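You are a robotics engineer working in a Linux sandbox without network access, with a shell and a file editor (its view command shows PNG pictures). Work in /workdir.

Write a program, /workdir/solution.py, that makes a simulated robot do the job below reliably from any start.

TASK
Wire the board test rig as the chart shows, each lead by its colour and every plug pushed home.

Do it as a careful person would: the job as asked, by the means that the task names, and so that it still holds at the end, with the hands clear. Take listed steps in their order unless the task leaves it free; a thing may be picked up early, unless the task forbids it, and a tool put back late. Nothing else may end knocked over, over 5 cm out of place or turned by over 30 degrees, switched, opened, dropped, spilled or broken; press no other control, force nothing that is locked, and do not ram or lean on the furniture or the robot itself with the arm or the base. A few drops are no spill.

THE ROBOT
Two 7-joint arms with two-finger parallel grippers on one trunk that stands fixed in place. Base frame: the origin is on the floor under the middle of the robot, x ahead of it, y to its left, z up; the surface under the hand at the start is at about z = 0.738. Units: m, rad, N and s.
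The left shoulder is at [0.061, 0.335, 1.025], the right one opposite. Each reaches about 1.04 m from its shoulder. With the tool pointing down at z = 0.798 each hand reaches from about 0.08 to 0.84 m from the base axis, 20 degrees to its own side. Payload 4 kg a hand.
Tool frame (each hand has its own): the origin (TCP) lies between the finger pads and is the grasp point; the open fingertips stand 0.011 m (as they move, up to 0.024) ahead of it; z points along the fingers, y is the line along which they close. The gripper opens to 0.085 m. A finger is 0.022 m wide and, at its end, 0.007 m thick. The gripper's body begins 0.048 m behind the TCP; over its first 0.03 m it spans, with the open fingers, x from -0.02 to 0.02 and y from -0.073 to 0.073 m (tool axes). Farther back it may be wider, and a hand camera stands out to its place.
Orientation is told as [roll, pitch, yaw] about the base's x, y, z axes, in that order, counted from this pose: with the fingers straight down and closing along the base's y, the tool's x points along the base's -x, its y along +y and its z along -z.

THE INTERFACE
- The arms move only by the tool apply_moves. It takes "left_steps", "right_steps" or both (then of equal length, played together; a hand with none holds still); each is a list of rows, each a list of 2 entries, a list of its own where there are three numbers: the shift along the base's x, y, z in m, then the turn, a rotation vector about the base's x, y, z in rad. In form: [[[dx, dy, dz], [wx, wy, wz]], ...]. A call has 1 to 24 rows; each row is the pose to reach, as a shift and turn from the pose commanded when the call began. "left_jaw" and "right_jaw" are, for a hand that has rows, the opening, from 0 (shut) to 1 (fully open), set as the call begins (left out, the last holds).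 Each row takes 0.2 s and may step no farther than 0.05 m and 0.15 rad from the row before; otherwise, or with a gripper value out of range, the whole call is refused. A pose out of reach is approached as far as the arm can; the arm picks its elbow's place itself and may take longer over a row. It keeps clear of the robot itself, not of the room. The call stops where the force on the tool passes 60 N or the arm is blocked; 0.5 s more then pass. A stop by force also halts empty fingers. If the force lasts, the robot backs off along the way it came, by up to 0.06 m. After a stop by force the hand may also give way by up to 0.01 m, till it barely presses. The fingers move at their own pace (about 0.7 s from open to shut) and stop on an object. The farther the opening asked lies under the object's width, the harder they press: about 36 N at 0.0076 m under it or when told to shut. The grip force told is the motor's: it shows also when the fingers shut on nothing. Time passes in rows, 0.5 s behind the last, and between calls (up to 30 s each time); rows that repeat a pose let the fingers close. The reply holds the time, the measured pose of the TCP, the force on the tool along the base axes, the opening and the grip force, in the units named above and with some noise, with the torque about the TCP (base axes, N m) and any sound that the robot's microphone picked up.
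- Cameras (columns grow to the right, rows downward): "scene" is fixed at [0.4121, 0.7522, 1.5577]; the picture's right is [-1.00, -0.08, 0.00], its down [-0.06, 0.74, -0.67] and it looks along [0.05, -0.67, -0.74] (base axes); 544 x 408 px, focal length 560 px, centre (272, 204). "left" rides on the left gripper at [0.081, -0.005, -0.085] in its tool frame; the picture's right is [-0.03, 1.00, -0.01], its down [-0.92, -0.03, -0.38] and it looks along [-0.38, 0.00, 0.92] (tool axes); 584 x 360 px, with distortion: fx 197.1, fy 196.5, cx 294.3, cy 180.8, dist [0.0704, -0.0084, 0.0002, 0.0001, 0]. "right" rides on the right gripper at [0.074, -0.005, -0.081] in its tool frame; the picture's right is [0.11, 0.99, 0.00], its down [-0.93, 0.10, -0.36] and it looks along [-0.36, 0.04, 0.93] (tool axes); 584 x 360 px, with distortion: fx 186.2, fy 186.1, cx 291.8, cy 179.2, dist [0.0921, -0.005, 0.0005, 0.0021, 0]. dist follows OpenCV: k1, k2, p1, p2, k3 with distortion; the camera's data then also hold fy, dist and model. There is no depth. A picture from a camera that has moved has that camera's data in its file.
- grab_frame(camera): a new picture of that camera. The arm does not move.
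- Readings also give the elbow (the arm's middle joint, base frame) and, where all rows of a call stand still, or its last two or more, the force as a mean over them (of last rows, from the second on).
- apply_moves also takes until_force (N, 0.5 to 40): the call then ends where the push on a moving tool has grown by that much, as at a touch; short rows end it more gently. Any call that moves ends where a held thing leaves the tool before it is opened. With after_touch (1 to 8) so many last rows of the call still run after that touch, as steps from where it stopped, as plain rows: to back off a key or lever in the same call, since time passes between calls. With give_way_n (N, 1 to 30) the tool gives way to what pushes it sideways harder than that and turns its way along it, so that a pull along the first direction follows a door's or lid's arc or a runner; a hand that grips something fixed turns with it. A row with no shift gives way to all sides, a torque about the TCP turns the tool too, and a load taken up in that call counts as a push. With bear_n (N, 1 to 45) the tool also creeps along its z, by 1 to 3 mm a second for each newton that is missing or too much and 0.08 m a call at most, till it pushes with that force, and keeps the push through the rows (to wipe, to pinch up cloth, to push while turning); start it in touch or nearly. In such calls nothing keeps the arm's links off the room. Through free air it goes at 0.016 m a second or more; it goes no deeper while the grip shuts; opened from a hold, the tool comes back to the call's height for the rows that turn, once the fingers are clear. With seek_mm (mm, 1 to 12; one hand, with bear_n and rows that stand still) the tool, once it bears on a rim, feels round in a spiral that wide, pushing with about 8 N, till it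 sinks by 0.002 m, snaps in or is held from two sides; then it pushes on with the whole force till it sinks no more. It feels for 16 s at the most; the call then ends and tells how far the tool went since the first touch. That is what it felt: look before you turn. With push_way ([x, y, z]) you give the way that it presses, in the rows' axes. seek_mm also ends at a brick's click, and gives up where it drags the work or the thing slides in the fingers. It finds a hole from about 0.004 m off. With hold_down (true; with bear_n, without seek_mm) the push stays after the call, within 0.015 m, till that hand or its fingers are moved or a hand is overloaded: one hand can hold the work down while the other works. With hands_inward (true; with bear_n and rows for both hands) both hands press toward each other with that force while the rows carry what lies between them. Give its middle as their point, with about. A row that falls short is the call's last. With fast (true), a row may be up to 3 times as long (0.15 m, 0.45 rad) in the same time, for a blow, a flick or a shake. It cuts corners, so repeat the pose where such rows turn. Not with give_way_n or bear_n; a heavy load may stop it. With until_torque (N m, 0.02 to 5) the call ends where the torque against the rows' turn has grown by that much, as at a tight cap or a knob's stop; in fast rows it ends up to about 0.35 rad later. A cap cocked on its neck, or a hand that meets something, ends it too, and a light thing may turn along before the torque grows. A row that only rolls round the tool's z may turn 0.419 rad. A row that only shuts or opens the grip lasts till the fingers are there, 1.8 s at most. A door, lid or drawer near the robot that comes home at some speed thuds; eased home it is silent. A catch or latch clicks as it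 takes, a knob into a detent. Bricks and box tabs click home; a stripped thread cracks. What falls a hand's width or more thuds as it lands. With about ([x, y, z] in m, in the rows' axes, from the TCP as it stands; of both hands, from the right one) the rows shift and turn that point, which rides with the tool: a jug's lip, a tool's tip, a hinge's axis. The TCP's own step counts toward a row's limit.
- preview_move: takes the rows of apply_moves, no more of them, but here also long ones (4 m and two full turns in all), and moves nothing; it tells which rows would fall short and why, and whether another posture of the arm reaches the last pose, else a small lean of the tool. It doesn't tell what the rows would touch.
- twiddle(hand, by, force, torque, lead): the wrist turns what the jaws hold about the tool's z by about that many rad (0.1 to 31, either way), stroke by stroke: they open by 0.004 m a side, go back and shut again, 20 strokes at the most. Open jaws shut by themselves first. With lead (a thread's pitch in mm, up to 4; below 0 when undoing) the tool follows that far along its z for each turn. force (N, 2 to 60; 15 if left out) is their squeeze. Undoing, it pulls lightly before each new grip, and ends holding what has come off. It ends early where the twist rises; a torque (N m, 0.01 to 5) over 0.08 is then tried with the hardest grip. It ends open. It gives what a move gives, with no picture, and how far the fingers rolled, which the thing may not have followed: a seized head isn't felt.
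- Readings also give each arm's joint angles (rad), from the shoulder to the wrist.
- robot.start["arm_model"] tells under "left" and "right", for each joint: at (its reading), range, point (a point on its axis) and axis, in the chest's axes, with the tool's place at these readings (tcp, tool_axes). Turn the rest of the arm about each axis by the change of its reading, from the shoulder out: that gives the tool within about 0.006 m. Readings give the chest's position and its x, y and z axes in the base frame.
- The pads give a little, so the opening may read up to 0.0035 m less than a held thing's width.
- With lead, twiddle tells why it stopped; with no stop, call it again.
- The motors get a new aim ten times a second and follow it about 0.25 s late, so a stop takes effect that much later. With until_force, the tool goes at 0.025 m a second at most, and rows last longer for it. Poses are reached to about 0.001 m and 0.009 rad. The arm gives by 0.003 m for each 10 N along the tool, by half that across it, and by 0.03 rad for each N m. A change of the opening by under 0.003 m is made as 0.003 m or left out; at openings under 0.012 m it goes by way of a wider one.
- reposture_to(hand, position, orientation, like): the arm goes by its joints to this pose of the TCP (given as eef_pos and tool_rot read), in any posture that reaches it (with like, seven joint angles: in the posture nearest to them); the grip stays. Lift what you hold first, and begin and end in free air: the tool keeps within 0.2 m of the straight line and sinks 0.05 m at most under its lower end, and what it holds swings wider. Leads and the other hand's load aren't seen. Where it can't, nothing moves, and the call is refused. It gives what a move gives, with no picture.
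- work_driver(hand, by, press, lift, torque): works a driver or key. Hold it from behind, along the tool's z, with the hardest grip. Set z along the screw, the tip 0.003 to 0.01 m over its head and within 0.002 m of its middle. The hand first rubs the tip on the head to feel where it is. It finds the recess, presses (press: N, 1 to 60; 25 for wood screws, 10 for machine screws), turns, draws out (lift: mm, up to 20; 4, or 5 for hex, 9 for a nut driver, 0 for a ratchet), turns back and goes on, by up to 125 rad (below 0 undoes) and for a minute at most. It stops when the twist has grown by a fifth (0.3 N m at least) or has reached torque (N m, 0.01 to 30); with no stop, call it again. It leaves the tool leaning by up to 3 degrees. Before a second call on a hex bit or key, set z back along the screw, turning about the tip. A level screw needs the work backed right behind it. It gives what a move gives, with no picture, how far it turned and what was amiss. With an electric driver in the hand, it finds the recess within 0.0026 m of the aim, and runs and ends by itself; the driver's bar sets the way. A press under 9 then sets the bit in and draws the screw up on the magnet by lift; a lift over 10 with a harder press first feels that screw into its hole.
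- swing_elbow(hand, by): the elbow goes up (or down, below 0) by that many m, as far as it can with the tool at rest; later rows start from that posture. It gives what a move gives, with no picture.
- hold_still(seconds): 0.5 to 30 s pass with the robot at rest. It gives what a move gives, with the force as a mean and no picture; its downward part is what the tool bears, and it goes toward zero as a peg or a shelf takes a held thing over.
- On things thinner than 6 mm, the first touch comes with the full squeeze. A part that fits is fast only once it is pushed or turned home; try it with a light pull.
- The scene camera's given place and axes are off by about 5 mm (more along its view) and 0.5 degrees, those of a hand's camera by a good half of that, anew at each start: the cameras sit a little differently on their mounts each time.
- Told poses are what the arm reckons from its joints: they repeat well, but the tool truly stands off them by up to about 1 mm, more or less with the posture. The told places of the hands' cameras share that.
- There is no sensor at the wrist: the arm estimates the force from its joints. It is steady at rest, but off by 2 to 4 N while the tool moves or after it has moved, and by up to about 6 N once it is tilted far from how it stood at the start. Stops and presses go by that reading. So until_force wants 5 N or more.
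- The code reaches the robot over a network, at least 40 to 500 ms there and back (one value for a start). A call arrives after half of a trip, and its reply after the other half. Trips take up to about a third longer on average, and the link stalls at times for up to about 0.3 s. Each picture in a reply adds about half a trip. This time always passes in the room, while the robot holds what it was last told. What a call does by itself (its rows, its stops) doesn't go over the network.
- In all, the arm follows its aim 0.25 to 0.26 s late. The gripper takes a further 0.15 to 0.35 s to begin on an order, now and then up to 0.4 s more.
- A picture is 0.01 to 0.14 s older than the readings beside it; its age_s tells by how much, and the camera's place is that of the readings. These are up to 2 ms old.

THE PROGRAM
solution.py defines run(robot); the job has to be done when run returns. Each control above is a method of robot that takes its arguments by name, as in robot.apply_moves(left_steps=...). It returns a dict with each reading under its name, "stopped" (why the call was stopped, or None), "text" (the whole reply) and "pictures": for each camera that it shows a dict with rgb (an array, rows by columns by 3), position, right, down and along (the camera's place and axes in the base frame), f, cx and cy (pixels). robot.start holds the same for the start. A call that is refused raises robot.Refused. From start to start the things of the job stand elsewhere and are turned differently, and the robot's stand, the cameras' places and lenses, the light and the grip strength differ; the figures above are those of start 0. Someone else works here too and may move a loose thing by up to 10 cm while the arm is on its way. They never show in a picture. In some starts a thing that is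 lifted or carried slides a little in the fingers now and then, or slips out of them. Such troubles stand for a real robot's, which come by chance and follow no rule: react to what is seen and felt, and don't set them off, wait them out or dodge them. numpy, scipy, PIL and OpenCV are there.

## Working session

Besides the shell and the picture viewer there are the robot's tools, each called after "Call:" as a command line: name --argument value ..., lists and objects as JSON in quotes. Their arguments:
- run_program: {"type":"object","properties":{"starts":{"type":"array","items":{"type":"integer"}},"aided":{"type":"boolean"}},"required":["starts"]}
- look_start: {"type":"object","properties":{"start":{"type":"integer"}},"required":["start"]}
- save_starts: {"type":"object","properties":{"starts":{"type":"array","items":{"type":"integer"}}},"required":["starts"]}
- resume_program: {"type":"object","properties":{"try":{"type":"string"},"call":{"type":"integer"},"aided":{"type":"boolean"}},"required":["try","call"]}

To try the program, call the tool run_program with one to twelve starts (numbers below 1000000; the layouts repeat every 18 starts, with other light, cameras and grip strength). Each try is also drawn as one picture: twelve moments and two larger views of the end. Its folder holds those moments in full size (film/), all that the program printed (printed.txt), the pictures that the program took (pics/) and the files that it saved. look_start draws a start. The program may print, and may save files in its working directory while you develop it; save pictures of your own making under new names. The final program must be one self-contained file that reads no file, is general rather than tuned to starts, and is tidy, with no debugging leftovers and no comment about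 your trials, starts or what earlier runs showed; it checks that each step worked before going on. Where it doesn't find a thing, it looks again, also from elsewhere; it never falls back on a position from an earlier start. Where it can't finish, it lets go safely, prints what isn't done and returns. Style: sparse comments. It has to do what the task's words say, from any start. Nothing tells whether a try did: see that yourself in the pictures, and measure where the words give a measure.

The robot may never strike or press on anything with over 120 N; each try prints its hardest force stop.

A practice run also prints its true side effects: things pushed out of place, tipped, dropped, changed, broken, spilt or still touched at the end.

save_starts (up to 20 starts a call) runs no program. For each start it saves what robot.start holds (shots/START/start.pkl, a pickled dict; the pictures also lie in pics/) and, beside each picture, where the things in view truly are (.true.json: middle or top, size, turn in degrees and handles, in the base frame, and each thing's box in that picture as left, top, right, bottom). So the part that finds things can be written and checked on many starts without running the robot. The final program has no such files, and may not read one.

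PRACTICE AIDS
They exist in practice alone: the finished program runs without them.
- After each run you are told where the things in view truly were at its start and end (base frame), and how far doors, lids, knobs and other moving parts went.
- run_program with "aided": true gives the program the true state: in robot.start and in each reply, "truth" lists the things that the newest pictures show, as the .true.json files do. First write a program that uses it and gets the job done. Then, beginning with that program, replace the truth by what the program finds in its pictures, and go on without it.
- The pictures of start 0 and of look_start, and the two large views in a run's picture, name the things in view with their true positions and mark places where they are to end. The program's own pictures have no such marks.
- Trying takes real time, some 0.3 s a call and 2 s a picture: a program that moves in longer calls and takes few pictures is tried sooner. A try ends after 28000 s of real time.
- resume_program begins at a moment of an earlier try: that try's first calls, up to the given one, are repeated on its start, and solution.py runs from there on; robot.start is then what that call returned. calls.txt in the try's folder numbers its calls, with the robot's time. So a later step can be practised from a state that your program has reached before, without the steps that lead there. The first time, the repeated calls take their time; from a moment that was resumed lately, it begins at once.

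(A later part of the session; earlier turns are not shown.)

```bash
cd /workdir && md5sum solution.py old/final_a.py && wc -l solution.py src/*.py && ls runs | tail -5
```

```text
a585e6801f12fadc9d14a3a64a3f49a8  solution.py
a585e6801f12fadc9d14a3a64a3f49a8  old/final_a.py
  2089 solution.py
   123 src/a_geom.py
   208 src/b_rig.py
   126 src/b_room.py
    69 src/c_arm.py
   383 src/d_motion.py
   269 src/e_plugs.py
    94 src/f_survey.py
   493 src/g_hands.py
   325 src/h_job.py
  4179 total
056_start309
056_start310
056_start311
056_start312
057_start302
```

```bash
cd /workdir && cat src/g_hands.py
```

```text
from f_survey import *

HANG = 0.37  # from a held plug down to the tip of the lead's loose end
PINCH = 0.0085  # how much of a plug's body the picking hand holds
LIGHT_PULL, FIRM_PULL = 7, 16  # N; the rig has to be held against the firm one
LEANS = (0, 0.22, 0.44)  # of the hand against a plug that it pushes; leaning, it reaches farther
FIRM_PUSH = {"bear_n": 45, "give_way_n": 2}
LOOP_HEIGHT = 0.21  # no cord that is plugged in at both ends reaches a hand this high over the rig
STRIDES = ((0.055, 0.01), (0.01, 0.03), (-0.055, 0.01))  # of the rig's end from where it stood: away from a catch, and inward
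DRAW = 0.7  # the slope at which a cord is drawn from under the board

# A plug in a hand: the front of its body in the tool's axes, and the tool's pitch at which its pin points down.
Hold = namedtuple("Hold", "hand kind nose lean")


def pinched(hand, kind):
    """Held from above by the front of its body, the pin on the camera's side."""
    clearance = -0.0004 if kind is CORD else 0.0007
    return Hold(hand, kind, np.array([PINCH - FINGER_HALF, 0, FINGER_END - kind.height / 2 + clearance]), -np.pi / 2)


def held_lengthwise(hand, kind, lean):
    """Held from behind by the rest of its body."""
    out = PINCH + 0.002 + FINGER_HALF * np.sin(lean)
    return Hold(hand, kind, np.array([-out * np.sin(lean), 0, FINGER_END + out * np.cos(lean)]), lean)


def nose_of(plug):
    return plug.centre + plug.axis * plug.kind.body / 2


def at_height(point, z):
    return np.array([point[0], point[1], z])


def both_ways(yaw, goal):
    turn = wrap(goal - yaw)
    return yaw + turn, yaw + turn - np.copysign(2 * np.pi, turn)


def withdrawn(aim):
    return shifted(aim, aim_axes(aim) @ [0.01, 0, -0.1])


def offering(hold, point, yaw):
    """The aim that holds a plug out from the side, its rear tipped toward the robot so that the cord droops that way."""
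    return aim_at(point, hold.nose, yaw, -1.4, 0.6 * SIDES[hold.hand])


def taking(hold, point, offer):
    """The way in to a plug that is held out; closing across the other hand's grip sets the plug straight."""
    ahead, over, beyond = aim_axes(offer).T
    over = over * np.sign(over[2])
    yaw, pitch, roll = angles_of(np.column_stack([over, np.cross(ahead, over), ahead]), np.pi)
    at = aim_at(point, hold.nose, yaw, pitch + hold.lean, roll)
    above = shifted(at, 0.06 * over - 0.04 * ahead)
    return shifted(above, 0.06 * beyond + 0.015 * UP), above, shifted(at, -0.012 * ahead), at


class Hands:
    """Picks plugs off the bench, passes them from hand to hand and pushes them home."""

    def __init__(self, body):
        self.body, self.room, self.hold, self.seated = body, body.room, None, {}
        self.catches, self.strides, self.rig_stood = 0, cycle(STRIDES), body.room.rig

    def check_hold(self, hold):
        """A flat plug that lay askew may be held across its corners."""
        width, kind = self.body.width(hold.hand), hold.kind
        if not kind.width - (0.0028 if kind is CORD else 0.0013) < width < kind.width + (0.0026 if kind.width > kind.height else 0.0013):
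            raise Trouble("the %s hand doesn't hold it as it should" % hold.hand)

    def holding(self):
        return self.hold is not None and self.body.width(self.hold.hand) > 0.0005

    def draws(self, hold, plug, grip):
        """(cost, aims) that draw the cord out along the plug, if it may run under the rig's board."""
        rig, line = self.room.rig, nose_of(plug) - np.outer(np.linspace(0, 0.2, 21), plug.axis)
        near = line[self.room.from_board(line) < np.linspace(0.015, 0.05, 21)]
        if not len(near):
            return []
        outward, found = rig.axes[:, 1] * np.sign(rig.local(plug.centre)[1]), []
        for cost, way in ((0, plug.axis + outward), (0.2, outward), (0.4, plug.axis)):
            yaw, slope = both_ways(grip[3], heading(way) + np.pi)[0], unit(way) * np.cos(DRAW) + UP * np.sin(DRAW)
            found.append((cost, [aim_at(near[0] + length * slope, hold.nose, yaw, DRAW)
                                 for length in (max(np.linalg.norm(line[0] - near[0]), 0.08), 0.36)]))
        return found

    def meets(self, giver, anchor):
        """(cost, place) for passing a plug on, best first: so high that its lead hangs free, or near the lead's other end."""
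        rig, found = self.room.rig, []
        handy = np.array([self.body.arms[giver].shoulder[0] + 0.47, rig.centre[1], 0])
        for ahead, aside in product((0, -0.08, 0.08), (0, -0.05, 0.05, -0.1, 0.1, 0.15)):
            by = np.array([ahead, SIDES[giver] * aside, 0])
            place = rig.centre + by + (HANG + 0.03) * UP if anchor is None else anchor + by + [0.05, -0.05 * SIDES[giver], 0.19]
            found.append((2 * np.linalg.norm((place - handy)[:2]) + 40 * (anchor is not None) * by @ by, place))
        return sorted(found, key=lambda meet: meet[0])

    def lifts(self, hold, start, anchor=None, draws=()):
        """Costs and paths up, till the lead hangs free or toward its other end's socket, and on to the other hand."""
        rig, up, found = self.room.rig, raised(start, 0.06), []
        if anchor is None:
            aside = np.copysign(0.29, rig.local(start[:3])[1])
            tops = [rig.centre + self.room.bench.axes @ [x, aside, HANG] for x in (0.02, -0.06, -0.13)]
        else:
            tops = [at_height(anchor + share * (start[:3] - anchor), rig.top + 0.16) for share in (0.6, 0.3)]
        meet = self.meets(hold.hand, anchor)[0][1]
        meets = list(product((meet, meet - [0, 0.05 * SIDES[hold.hand], 0]), (0, -0.5, 0.5)))
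        for (i, top), yaw, pitch in product(enumerate(tops), both_ways(start[3], GIVING_YAW[hold.hand]), (0, -0.4, -0.8)):
            high, offers = aim_at(top, hold.nose, yaw, pitch), [offering(hold, place, yaw + turn) for place, turn in meets]
            for (cost, aims), offer in product([*draws, (2 * bool(draws), [up, (2 * up + high) / 3])], offers):
                found.append((cost + 0.05 * i, [raised(start, 0.03), *aims, high, offer, withdrawn(offer)]))
        return zip(*found)

    def ways_up(self, anchor, hold, plug, grip):
        return self.lifts(hold, grip, anchor, self.draws(hold, plug, grip) if anchor is None else [])

    def ways_aside(self, shifts, hold, cord, grip):
        return zip(*[(cost, [raised(grip, 0.035), shifted(grip, by + 0.035 * UP), shifted(grip, by + 0.003 * UP)]) for cost, by in shifts])

    def ways_off(self, hold, piece, grip):
        return zip(*[(back, [raised(grip, 0.12), shifted(grip, [-back, 0, HANG])]) for back in (0, 0.06, 0.12)])

    def close_view(self, hand, plug, ways):
        """Looks straight down on a plug, if the hand can take it and go on by one of the ways."""
        body, hold = self.body, pinched(hand, plug.kind)
        grip = aim_at(nose_of(plug), hold.nose, heading(plug.axis) + np.pi)
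        view = aim_at(nose_of(plug) + 0.14 * UP, body.eyes[hand], grip[3])
        if self.room.from_board(view[:3]) < 0.06:
            view[2] = max(view[2], self.room.rig.top + 0.07)
        costs, paths = ways(hold, plug, grip)
        plans = body.plan(hand, [[view, raised(grip, view[2] - grip[2]), grip, *path] for path in paths], costs)
        if not plans:
            return None
        body.start_best(plans, jaw=0.025)
        return (RigGround if plug.centre[2] > self.room.rig.top else Ground)(body.look(hand), self.room)

    def pinch(self, hand, plug, opening, kinds, ways):
        """Takes a plug or a cord of one of these kinds where it lies; tells the aim of the grip and the best way on."""
        body, hold, now = self.body, pinched(hand, plug.kind), self.body.aims[hand]
        grip = aim_at(nose_of(plug), hold.nose, both_ways(now[3], heading(plug.axis) + np.pi)[0])
        above = raised(grip, now[2] - grip[2])
        costs, paths = ways(hold, plug, grip)
        path = paths[body.choose(hand, [[above, grip, *path] for path in paths], np.array(costs))]
        body.travel(hand, above, raised(grip, 0.022), jaw=opening, step=0.03)
        body.travel(hand, grip, step=0.005)
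        if body.force(hand)[2] > 16:
            raise Trouble("a finger came down on something")
        body.grip(hand, 0)
        kind = min(kinds, key=lambda kind: abs(kind.width - body.width(hand)))
        pos, axes = body.pose(hand)
        nose = (nose_of(plug) + (kind.height - plug.kind.height) / 2 * UP - pos) @ axes
        hold = hold._replace(kind=kind, nose=nose * [1, 0, 1])
        self.check_hold(hold)
        self.hold = hold
        return grip, path

    def pick(self, hand, plug, opening, anchor):
        grip, lift = self.pinch(hand, plug, opening, kinds_of(plug.colour), partial(self.ways_up, anchor))
        if anchor is not None:
            self.body.travel(hand, *lift[:4], step=0.03)
        elif not self.pull(LIGHT_PULL, *lift[:4]):
            self.free_lead(grip)
            raise Trouble("the pull that freed it may have turned the plug in the fingers")

    def drag(self, hand, cord, opening, shifts):
        """Moves a cord by the best of these (cost, shift) pairs; tells the shift."""
        grip, path = self.pinch(hand, cord, opening, [CORD], partial(self.ways_aside, shifts))
        self.body.travel(hand, *path, step=0.015)
        self.let_go(hand)
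        return (path[-1] - grip)[:3]

    def lift_off(self, hand, piece, opening):
        """Lifts a lead off the rig by any piece of it."""
        grip, path = self.pinch(hand, piece, opening, [CORD, *kinds_of(piece.colour)], self.ways_off)
        if not self.pull(LIGHT_PULL, *path):
            self.body.move(hand, raised(grip, 0.02), step=0.015)
            self.let_go(hand)
            raise Trouble("it is caught on the rig")

    def pull(self, force, *aims):
        """Lifts a lead on with care; tells whether it came along."""
        came = self.body.feel(self.hold.hand, force, *aims)
        self.check_hold(self.hold)
        return came

    def free_lead(self, grip):
        """Draws out a lead that is caught under the board while the other hand lifts the rig, or else lays its plug back."""
        body, hold, rig, back = self.body, self.hold, self.room.rig, (raised(grip, 0.04), raised(grip, 0.013))
        edge, outward = rig.world(np.clip(rig.local(grip[:3]), *BOARD_BOX)), rig.axes[:, 1] * SIDES[hold.hand]
        outs = [aim_at(edge + 0.27 * (np.cos(slope) * rot_z(turn) @ outward + np.sin(slope) * UP), hold.nose, grip[3], pitch)
                for slope, turn, pitch in product((0.5, 0.9), (0, -0.5, 0.5), (0.4, 0))]
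        costs, lifts = self.lifts(hold, grip, None, [(0.05 * i, [back[0], out]) for i, out in enumerate(outs)])
        helper = other(hold.hand)
        try:
            body.travel(hold.hand, *back, step=0.015)
            with self.rig_held(helper, SIDES[hold.hand]) as gripped:
                lift, start = lifts[body.choose(hold.hand, [lift[:4] for lift in lifts], np.array(costs))], body.aims[helper]
                for height, tilt in ((0.022, -0.15 * rot_z(start[3])[:, 0] @ rig.axes[:, 1]), (0.026, 0)):
                    heave = [*0.003 * outward[:2], height, 0, 0, tilt] if gripped else [0, 0, -0.018, 0, 0, 0]
                    body.move(helper, *np.linspace(body.aims[helper], start + heave, 8))
                    if self.pull(FIRM_PULL, *lift[:4]):
                        return
            raise Trouble("its cord is caught under the rig")
        except Trouble:
            jammed = np.linalg.norm(body.aims[hold.hand][:3] - edge) > 0.25
            if self.holding():
                body.move(hold.hand, *[shifted(aim, 0.04 * jammed * outward) for aim in back], step=0.015)
            self.let_go(hold.hand)
            self.catches += 2 if jammed else 1
            if self.catches >= 2:
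                self.step_rig(hold.hand, edge)
            raise

    def step_rig(self, hand, catch):
        """Lifts the rig's end so high that a cord falls off its foot, and sets it down a little aside."""
        body, side, (away, inward), self.catches = self.body, SIDES[hand], next(self.strides), 0
        with self.rig_held(hand, side) as gripped:
            rig, up = self.room.rig, raised(body.aims[hand], 0.048)
            if np.linalg.norm(rig.centre - self.rig_stood.centre) > 0.05:
                self.rig_stood = rig
            ahead = -away * np.sign(rig.local(catch)[0])
            goal = Rig(*self.rig_stood.world([ahead / 2, -side * inward, 0]), self.rig_stood.yaw - side * ahead / 0.32)
            over = [*goal.world(rig.local(up[:3])), up[3] + goal.yaw - rig.yaw, *up[4:]]
            if gripped:
                body.move(hand, *[up] * 8, over, raised(over, -0.05), step=0.003)

    @contextmanager
    def rig_held(self, hand, side):
        """Holds one end of the rig by the module that the fingers can span; tells whether they got round it."""
        body, rig = self.body, self.room.rig
        x0, x1 = np.divide(MODULES["adapter" if side > 0 else "ammeter"][0][:2], 1000)
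        reaches = [(0.157, 0)] * (side == SIDES[hand]) + [(0.157, 0.3), (0.157, 0.45), (0.14, 0.45), (0.14, 0.6), (0.125, 0.65)]
        options = [(np.array([(x0 + x1) / 2, side * y, -0.018]), rig.yaw + np.pi + sign * side * np.pi / 2, sign * pitch)
                   for y, pitch in reaches for sign in (-1, 1)]
        grips = [aim_at(rig.world(place), OPEN_TIPS, yaw, pitch) for place, yaw, pitch in options]
        plans = body.plan(hand, [[raised(grip, 0.07), raised(grip, 0.025)] for grip in grips], 0.1 * np.arange(len(grips)))
        place, yaw, pitch = options[body.start_best(plans, jaw=FULL_OPENING).index]
        seen = self.room.follow_rig(body.look(hand)) or rig
        for play in (0, 0.0015, -0.0015, 0.003, -0.003):
            aim = aim_at(seen.world(place + [play, 0, 0]), OPEN_TIPS, yaw + seen.yaw - rig.yaw, pitch)
            body.travel(hand, raised(aim, 0.03), step=0.02)
            if body.move(hand, aim, until_force=12) or body.aims[hand][2] < aim[2] + 0.007:
                body.grip(hand, 0)
                break
        start = body.aims[hand]
        try:
            yield x1 - x0 - 0.005 < body.width(hand) < FULL_OPENING - 0.0003
        finally:
            self.leave_rig(hand, start)

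    def leave_rig(self, hand, grip):
        """Sets the rig down and lets go; comes down again if the fingers bind on the module."""
        body = self.body
        for _ in range(4):
            pos, axes = body.pose(hand)
            low = np.array([*pos[:2], grip[2], angles_of(axes, grip[3])[0], *grip[4:]])
            body.move(hand, low, step=0.004)
            body.grip(hand, FULL_OPENING)
            if body.feel(hand, 10, raised(low, 0.035)):
                break
        self.shed_cords(hand)
        park(body, hand, self.room.rig.centre)

    def layings(self, hold, yaw, socket, place, poses):
        """Paths that set a lead's hanging end down, for (turn from the arm's line, pitch) poses of the hand."""
        inward, paths = unit(at_height(self.room.rig.socket(socket) - place, 0)), []
        yaw = both_ways(yaw, heading(self.body.arms[hold.hand].shoulder - place))[0]
        for turn, pitch in poses:
            top = (place - (0.04 + 0.03 * pitch) * rot_z(yaw + turn)[:, 0]
                   + (0.24 + 0.045 * pitch + hold.kind.body + hold.kind.pin) * UP)
            points = [top + 0.02 * inward + 0.12 * UP, top + 0.02 * (UP - inward), top + 0.08 * inward - 0.06 * UP]
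            paths.append([aim_at(point, hold.nose, yaw + turn, pitch + hold.lean) for point in points])
        return paths

    def lay_out(self, spots):
        """Sets the lead's hanging end down at one of the (cost, socket, place) spots; tells the place."""
        yaw, poses = self.body.aims[self.hold.hand][3], list(product((0, -0.6, 0.6, -1.3, 1.3), (0, 0.45, 0.85, 1.2)))
        paths = [path for _, socket, place in spots for path in self.layings(self.hold, yaw, socket, place, poses)]
        best = self.body.choose(self.hold.hand, paths, np.repeat([spot[0] for spot in spots], len(poses)))
        self.body.travel(self.hold.hand, paths[best][0], step=0.03, swinging=True)
        self.body.travel(self.hold.hand, *paths[best][1:])
        return spots[best // len(poses)][2]

    def socket_yaws(self, kind, yaw):
        """The yaws round the given one at which a hand can seat this kind of plug."""
        if kind not in USB_KINDS:
            return yaw + np.radians(np.arange(-120, 121, 30))
        slot = self.room.rig.yaw + np.pi / 2 * (kind.width < kind.height)
        return [turn for flip in (0, np.pi) for turn in both_ways(yaw, slot + flip) if abs(turn - yaw) < 4]

    def deliveries(self, hold, yaw, socket, slack):
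        """(cost, path) to the socket, such that the cord's slack comes down to one side; a straight arm pushes badly."""
        goal, found = self.room.rig.socket(socket), []
        tip, aside, low = goal + hold.kind.pin * UP, at_height(slack, 0), min(slack[2], 0.05)
        for turn in self.socket_yaws(hold.kind, yaw):
            home = aim_at(goal, hold.nose, turn, hold.lean)
            cost = 60 * max(0.035 - self.body.spare_reach(hold.hand, home), 0) - 0.4 * unit(aside) @ rot_z(turn)[:, 0]
            over = raised(home, hold.kind.pin + low)
            found += [(cost + 0.6 * (1 - share), [aim_at(tip + share * aside + slack[2] * UP, hold.nose, turn, hold.lean + 0.25),
                                                  shifted(over, share * aside), over, home]) for share in (1, 0.5, 0)]
        return found

    def hold_out(self, socket, slack, spot, anchor):
        """Holds the plug out where the other hand can take it and deliver it; gives that hand's plans and holds."""
        body, giving = self.body, self.hold
        taker, now = other(giving.hand), body.aims[giving.hand]
        holds = [held_lengthwise(taker, crosswise(giving.kind), lean) for lean in LEANS]
        facing = both_ways(now[3], GIVING_YAW[giving.hand])[0]
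        meets = list(product(self.meets(giving.hand, anchor), (0, -0.5, 0.5)))
        aims = [offering(giving, place, facing + turn) for (_, place), turn in meets]
        costs = np.array([cost + 0.2 * abs(turn) + body.ease(taker, taking(holds[0], place, aim)[0])
                          for ((cost, place), turn), aim in zip(meets, aims)])
        for limit in (3, 3.5, 4, 5, np.inf, np.inf):
            best = body.choose(giving.hand, [[aim, withdrawn(aim)] for aim in aims], costs)
            body.travel(giving.hand, aims[best])
            (pos, axes), options = body.pose(giving.hand), []
            for hold in holds:
                way = taking(hold, pos + axes @ giving.nose, aims[best])
                yaw = way[0][3]
                detours = [[]] if spot is None else self.layings(hold, yaw, socket, spot, [(-0.6, 0.45), (0.6, 0.45), (0, 1.2)])
                options += [(hold, cost + 2 * hold.lean, [*way, *detour, *path])
                            for detour in detours for cost, path in self.deliveries(hold, yaw, socket, slack)]
            plans = body.plan(taker, [option[2] for option in options], [option[1] for option in options], rival=False)
            if any(plan.cost < limit for plan in plans):
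                return plans, [option[0] for option in options]
            costs += np.exp(-np.linalg.norm((aims - aims[best]) / [0.1, 0.1, 0.1, 1, 1, 1], axis=1))
        raise Trouble("the hands find no place to pass the plug")

    def hand_over(self, socket, slack, spot=None, anchor=None):
        """The other hand takes the plug from behind, so that it can push along it."""
        body, giver, taker = self.body, self.hold.hand, other(self.hold.hand)
        plans, holds = self.hold_out(socket, slack, spot, anchor)
        plan = body.start_best(plans, jaw=0.044)
        self.check_hold(self.hold)
        aside, above, behind, at = plan.path[:4]
        body.travel(taker, above, (above + 3 * behind) / 4, behind, (behind + at) / 2, at, step=0.02)
        body.grip(taker, 0)
        try:
            self.check_hold(holds[plan.index])
        except Trouble:
            body.grip(taker, 0.044)
            body.travel(taker, behind, above, aside, step=0.02)
            raise
        body.grip(giver, 0.03)
        self.hold = holds[plan.index]
        body.move(giver, withdrawn(body.aims[giver]), step=0.025)
        self.check_hold(self.hold)
        park(body, giver, max(plan.path, key=lambda aim: SIDES[giver] * aim[1])[:3], body.sweep(taker, plan.path[4:]))

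    def hover(self, socket, slack):
        """Brings the plug over its socket; tells the aim at which it will be home."""
        body, hold, rig = self.body, self.hold, None
        for height in (0.03, 0.1, 0.03, 0.14, 0.06):
            if rig is not self.room.rig:
                rig = self.room.rig
                costs, paths = zip(*self.deliveries(hold, body.aims[hold.hand][3], socket, slack))
                *path, home = paths[body.choose(hold.hand, paths, np.array(costs))]
            body.travel(hold.hand, *path, raised(home, hold.kind.pin + height))
            view, path = body.look(hold.hand), []
            ring, score = find_ring(view, rig, socket, 0.006)
            seen = self.room.follow_rig(view, 0.76 if score > 0.65 else 0.68)
            if rig is self.room.rig and (score > 0.65 or seen):
                return shifted(home, (ring if score > 0.65 else seen.socket(socket)) - rig.socket(socket))
        raise Trouble(socket + " doesn't show")

    def insert(self, socket, slack):
        body, hold, home = self.body, self.hold, self.hover(socket, slack)
        hand, mouth = hold.hand, raised(home, hold.kind.pin + 0.0005)
        self.seated[socket] = hold.kind, home[3], slack
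        seeks = (1.5, 3.5, 5) if hold.kind in USB_KINDS else (4, 6, 8)
        for stir, seek, force in zip((0, 0.016, 0.02), seeks, (28, 34, 40)):
            body.travel(hand, raised(mouth, 0.004), step=0.01)
            self.check_hold(hold)
            if stir:  # the pin pushes aside any cord that lies in the way
                spiral = [shifted(mouth, min(turn / 6, 1) * stir * rot_z(turn)[:, 0]) for turn in np.linspace(0, 12.5, 20)]
                body.travel(hand, *spiral, raised(mouth, 0.002))
            if self.push_home(home, {"bear_n": force, "seek_mm": seek}, FIRM_PUSH):
                return
            depth = home[2] - body.aims[hand][2]
            body.shift(hand, (depth + hold.kind.pin + 0.0125) * UP, step=0.004)
            body.resync(hand)
            if depth > 0.0088:
                raise Trouble("the plug has given way in the fingers")
        raise Trouble("the plug didn't go into " + socket)

    def push_home(self, home, *pushes):
        """Pushes in these ways, unless the pin stays on the rim or the plug slips; tells whether it snapped in."""
        body, hand, seated = self.body, self.hold.hand, self.count_seated()
        for options in pushes:
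            body.move(hand, *[body.aims[hand]] * 7, push_way=[0, 0, -1], **options)
            sunk = -body.state.get("the %s tool went since the first touch" % hand, [0, 0, 0])[2]
            on_rim = sunk < 0.0005 and body.pose(hand)[0][2] > home[2] + self.hold.kind.pin - 0.001
            slipped = "left the tool" in str(body.state["stopped"]) or body.width(hand) < self.hold.kind.width / 2
            body.unload(hand)
            if self.count_seated() > seated or on_rim or slipped:
                break
        return self.count_seated() > seated

    def count_seated(self):
        """Each plug snaps as it goes home and pops as it comes out."""
        return self.body.heard.count("snap") - self.body.heard.count("pop")

    def regrip(self, socket, onward=()):
        """Grips a plug where it was seated; tells the aims at these further (height, tilt) pairs, or None if it isn't there."""
        body, (kind, yaw, _), goal = self.body, self.seated[socket], self.room.rig.socket(socket)
        hand, colour = body.nearest(goal), self.room.filled.pop(socket)
        options = [(held_lengthwise(hand, kind, lean), turn) for lean in LEANS for turn in self.socket_yaws(kind, yaw)]
        paths = [[aim_at(goal + height * UP, hold.nose, turn, hold.lean + tilt) for height, tilt in ((0.1, 0), (0, 0), *onward)]
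                 for hold, turn in options]
        try:
            park(body, other(hand), goal)
            plan = body.start_best(body.plan(hand, paths, [abs(turn - yaw) + 2 * hold.lean for hold, turn in options]), jaw=kind.width + 0.012)
            seen = self.room.follow_rig(body.look(hand)) or self.room.rig
            home, *rest = [shifted(aim, seen.socket(socket) - goal) for aim in plan.path[1:]]
            body.move(hand, home, until_force=15)
            body.grip(hand, 0)
        finally:
            self.room.filled[socket] = colour
        if abs(body.width(hand) - kind.width - 0.001) > 0.0025:
            return self.let_go(hand)
        self.hold = options[plan.index][0]
        return rest

    def unplug(self, socket):
        """Pulls a plug out again and lifts its lead clear."""
        body, aims = self.body, self.regrip(socket, [(0.03, 0), (HANG - 0.05, 0.5)])
        if aims is None:
            raise Trouble("the plug in %s can't be gripped" % socket)
        hand, seated = self.hold.hand, self.count_seated()
        body.move(hand, *aims[:1] * 10, step=0.003)
        if self.count_seated() == seated:
            body.relax(hand)
            self.leave_plug(socket)
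            raise Trouble("the plug in %s doesn't come out" % socket)
        del self.room.filled[socket]
        if not self.pull(LIGHT_PULL, aims[1]):
            raise Trouble("the lead is caught")

    def overhead(self, hand, height):
        """The aim straight up at this height over the rig, and back where the arm would be too short."""
        body = self.body
        aim = raised(body.aims[hand], max(self.room.rig.top + height - body.aims[hand][2], 0))
        back = unit(at_height(body.arms[hand].shoulder - aim[:3], 0))
        return shifted(aim, 1.2 * max(0.025 - body.spare_reach(hand, aim), 0) * back)

    def rise(self, hand):
        self.body.move(hand, self.overhead(hand, 0.15), step=0.025)
        self.body.resync(hand)

    def shed_cords(self, hand):
        """Rises out of the loops on the rig; steps aside where one hangs on a finger."""
        body = self.body
        for force, aside in ((7, 0.04), (9, -0.08), (12, 0.08), (15, -0.04)):
            if body.feel(hand, force, self.overhead(hand, LOOP_HEIGHT)):
                break
            body.shift(hand, aside * rot_z(body.aims[hand][3])[:, 1] - 0.015 * UP, step=0.015)
        body.resync(hand)

    def let_go(self, hand):
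        self.hold = None
        self.body.grip(hand, self.body.width(hand) + 0.012)
        self.rise(hand)

    def leave_plug(self, socket):
        """Draws the fingers sideways off a seated plug, away from its cord, and up; another way where they catch."""
        body, hand, self.hold = self.body, self.hold.hand, None
        start, slack = body.aims[hand], self.seated[socket][2]
        away = rot_z(start[3])[:, 0] * -np.copysign(0.02, rot_z(start[3])[:, 0] @ slack)
        body.grip(hand, body.width(hand) + 0.011)
        for way in (away, -away, 1.3 * away):
            aside = shifted(start, way + 0.002 * UP)
            body.move(hand, start, aside, raised(aside, 0.008), step=0.008)
            if body.feel(hand, 7, raised(aside, 0.07)):
                break
            body.move(hand, aside, step=0.012)
        self.shed_cords(hand)

    def put_down(self, lines, height):
        """Comes down from this height along one of the (cost, first place, last place) lines and lets go."""
        hold, rig = self.hold, self.room.rig
        self.rise(hold.hand)
        now, paths, costs = self.body.aims[hold.hand], [], []
        pitches = (0, -0.3) if hold.lean < 0 else (1.0, 0.7)
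        for (cost, first, last), turn, pitch in product(lines, (0, -0.7, 0.7, -1.5, 1.5, -2.3, 2.3), pitches):
            low = 0.009 + hold.kind.pin * np.cos(pitch - hold.lean)
            points = [at_height(first, rig.table + height), at_height(last, rig.table + low + 0.03), at_height(last, rig.table + low)]
            paths.append([aim_at(point, hold.nose, now[3] + turn, pitch) for point in points])
            costs.append(cost)
        high, *down = paths[self.body.choose(hold.hand, paths, np.array(costs))]
        self.body.travel(hold.hand, high, step=0.03, swinging=True)
        self.body.travel(hold.hand, *down, step=0.03)
        self.let_go(hold.hand)
```

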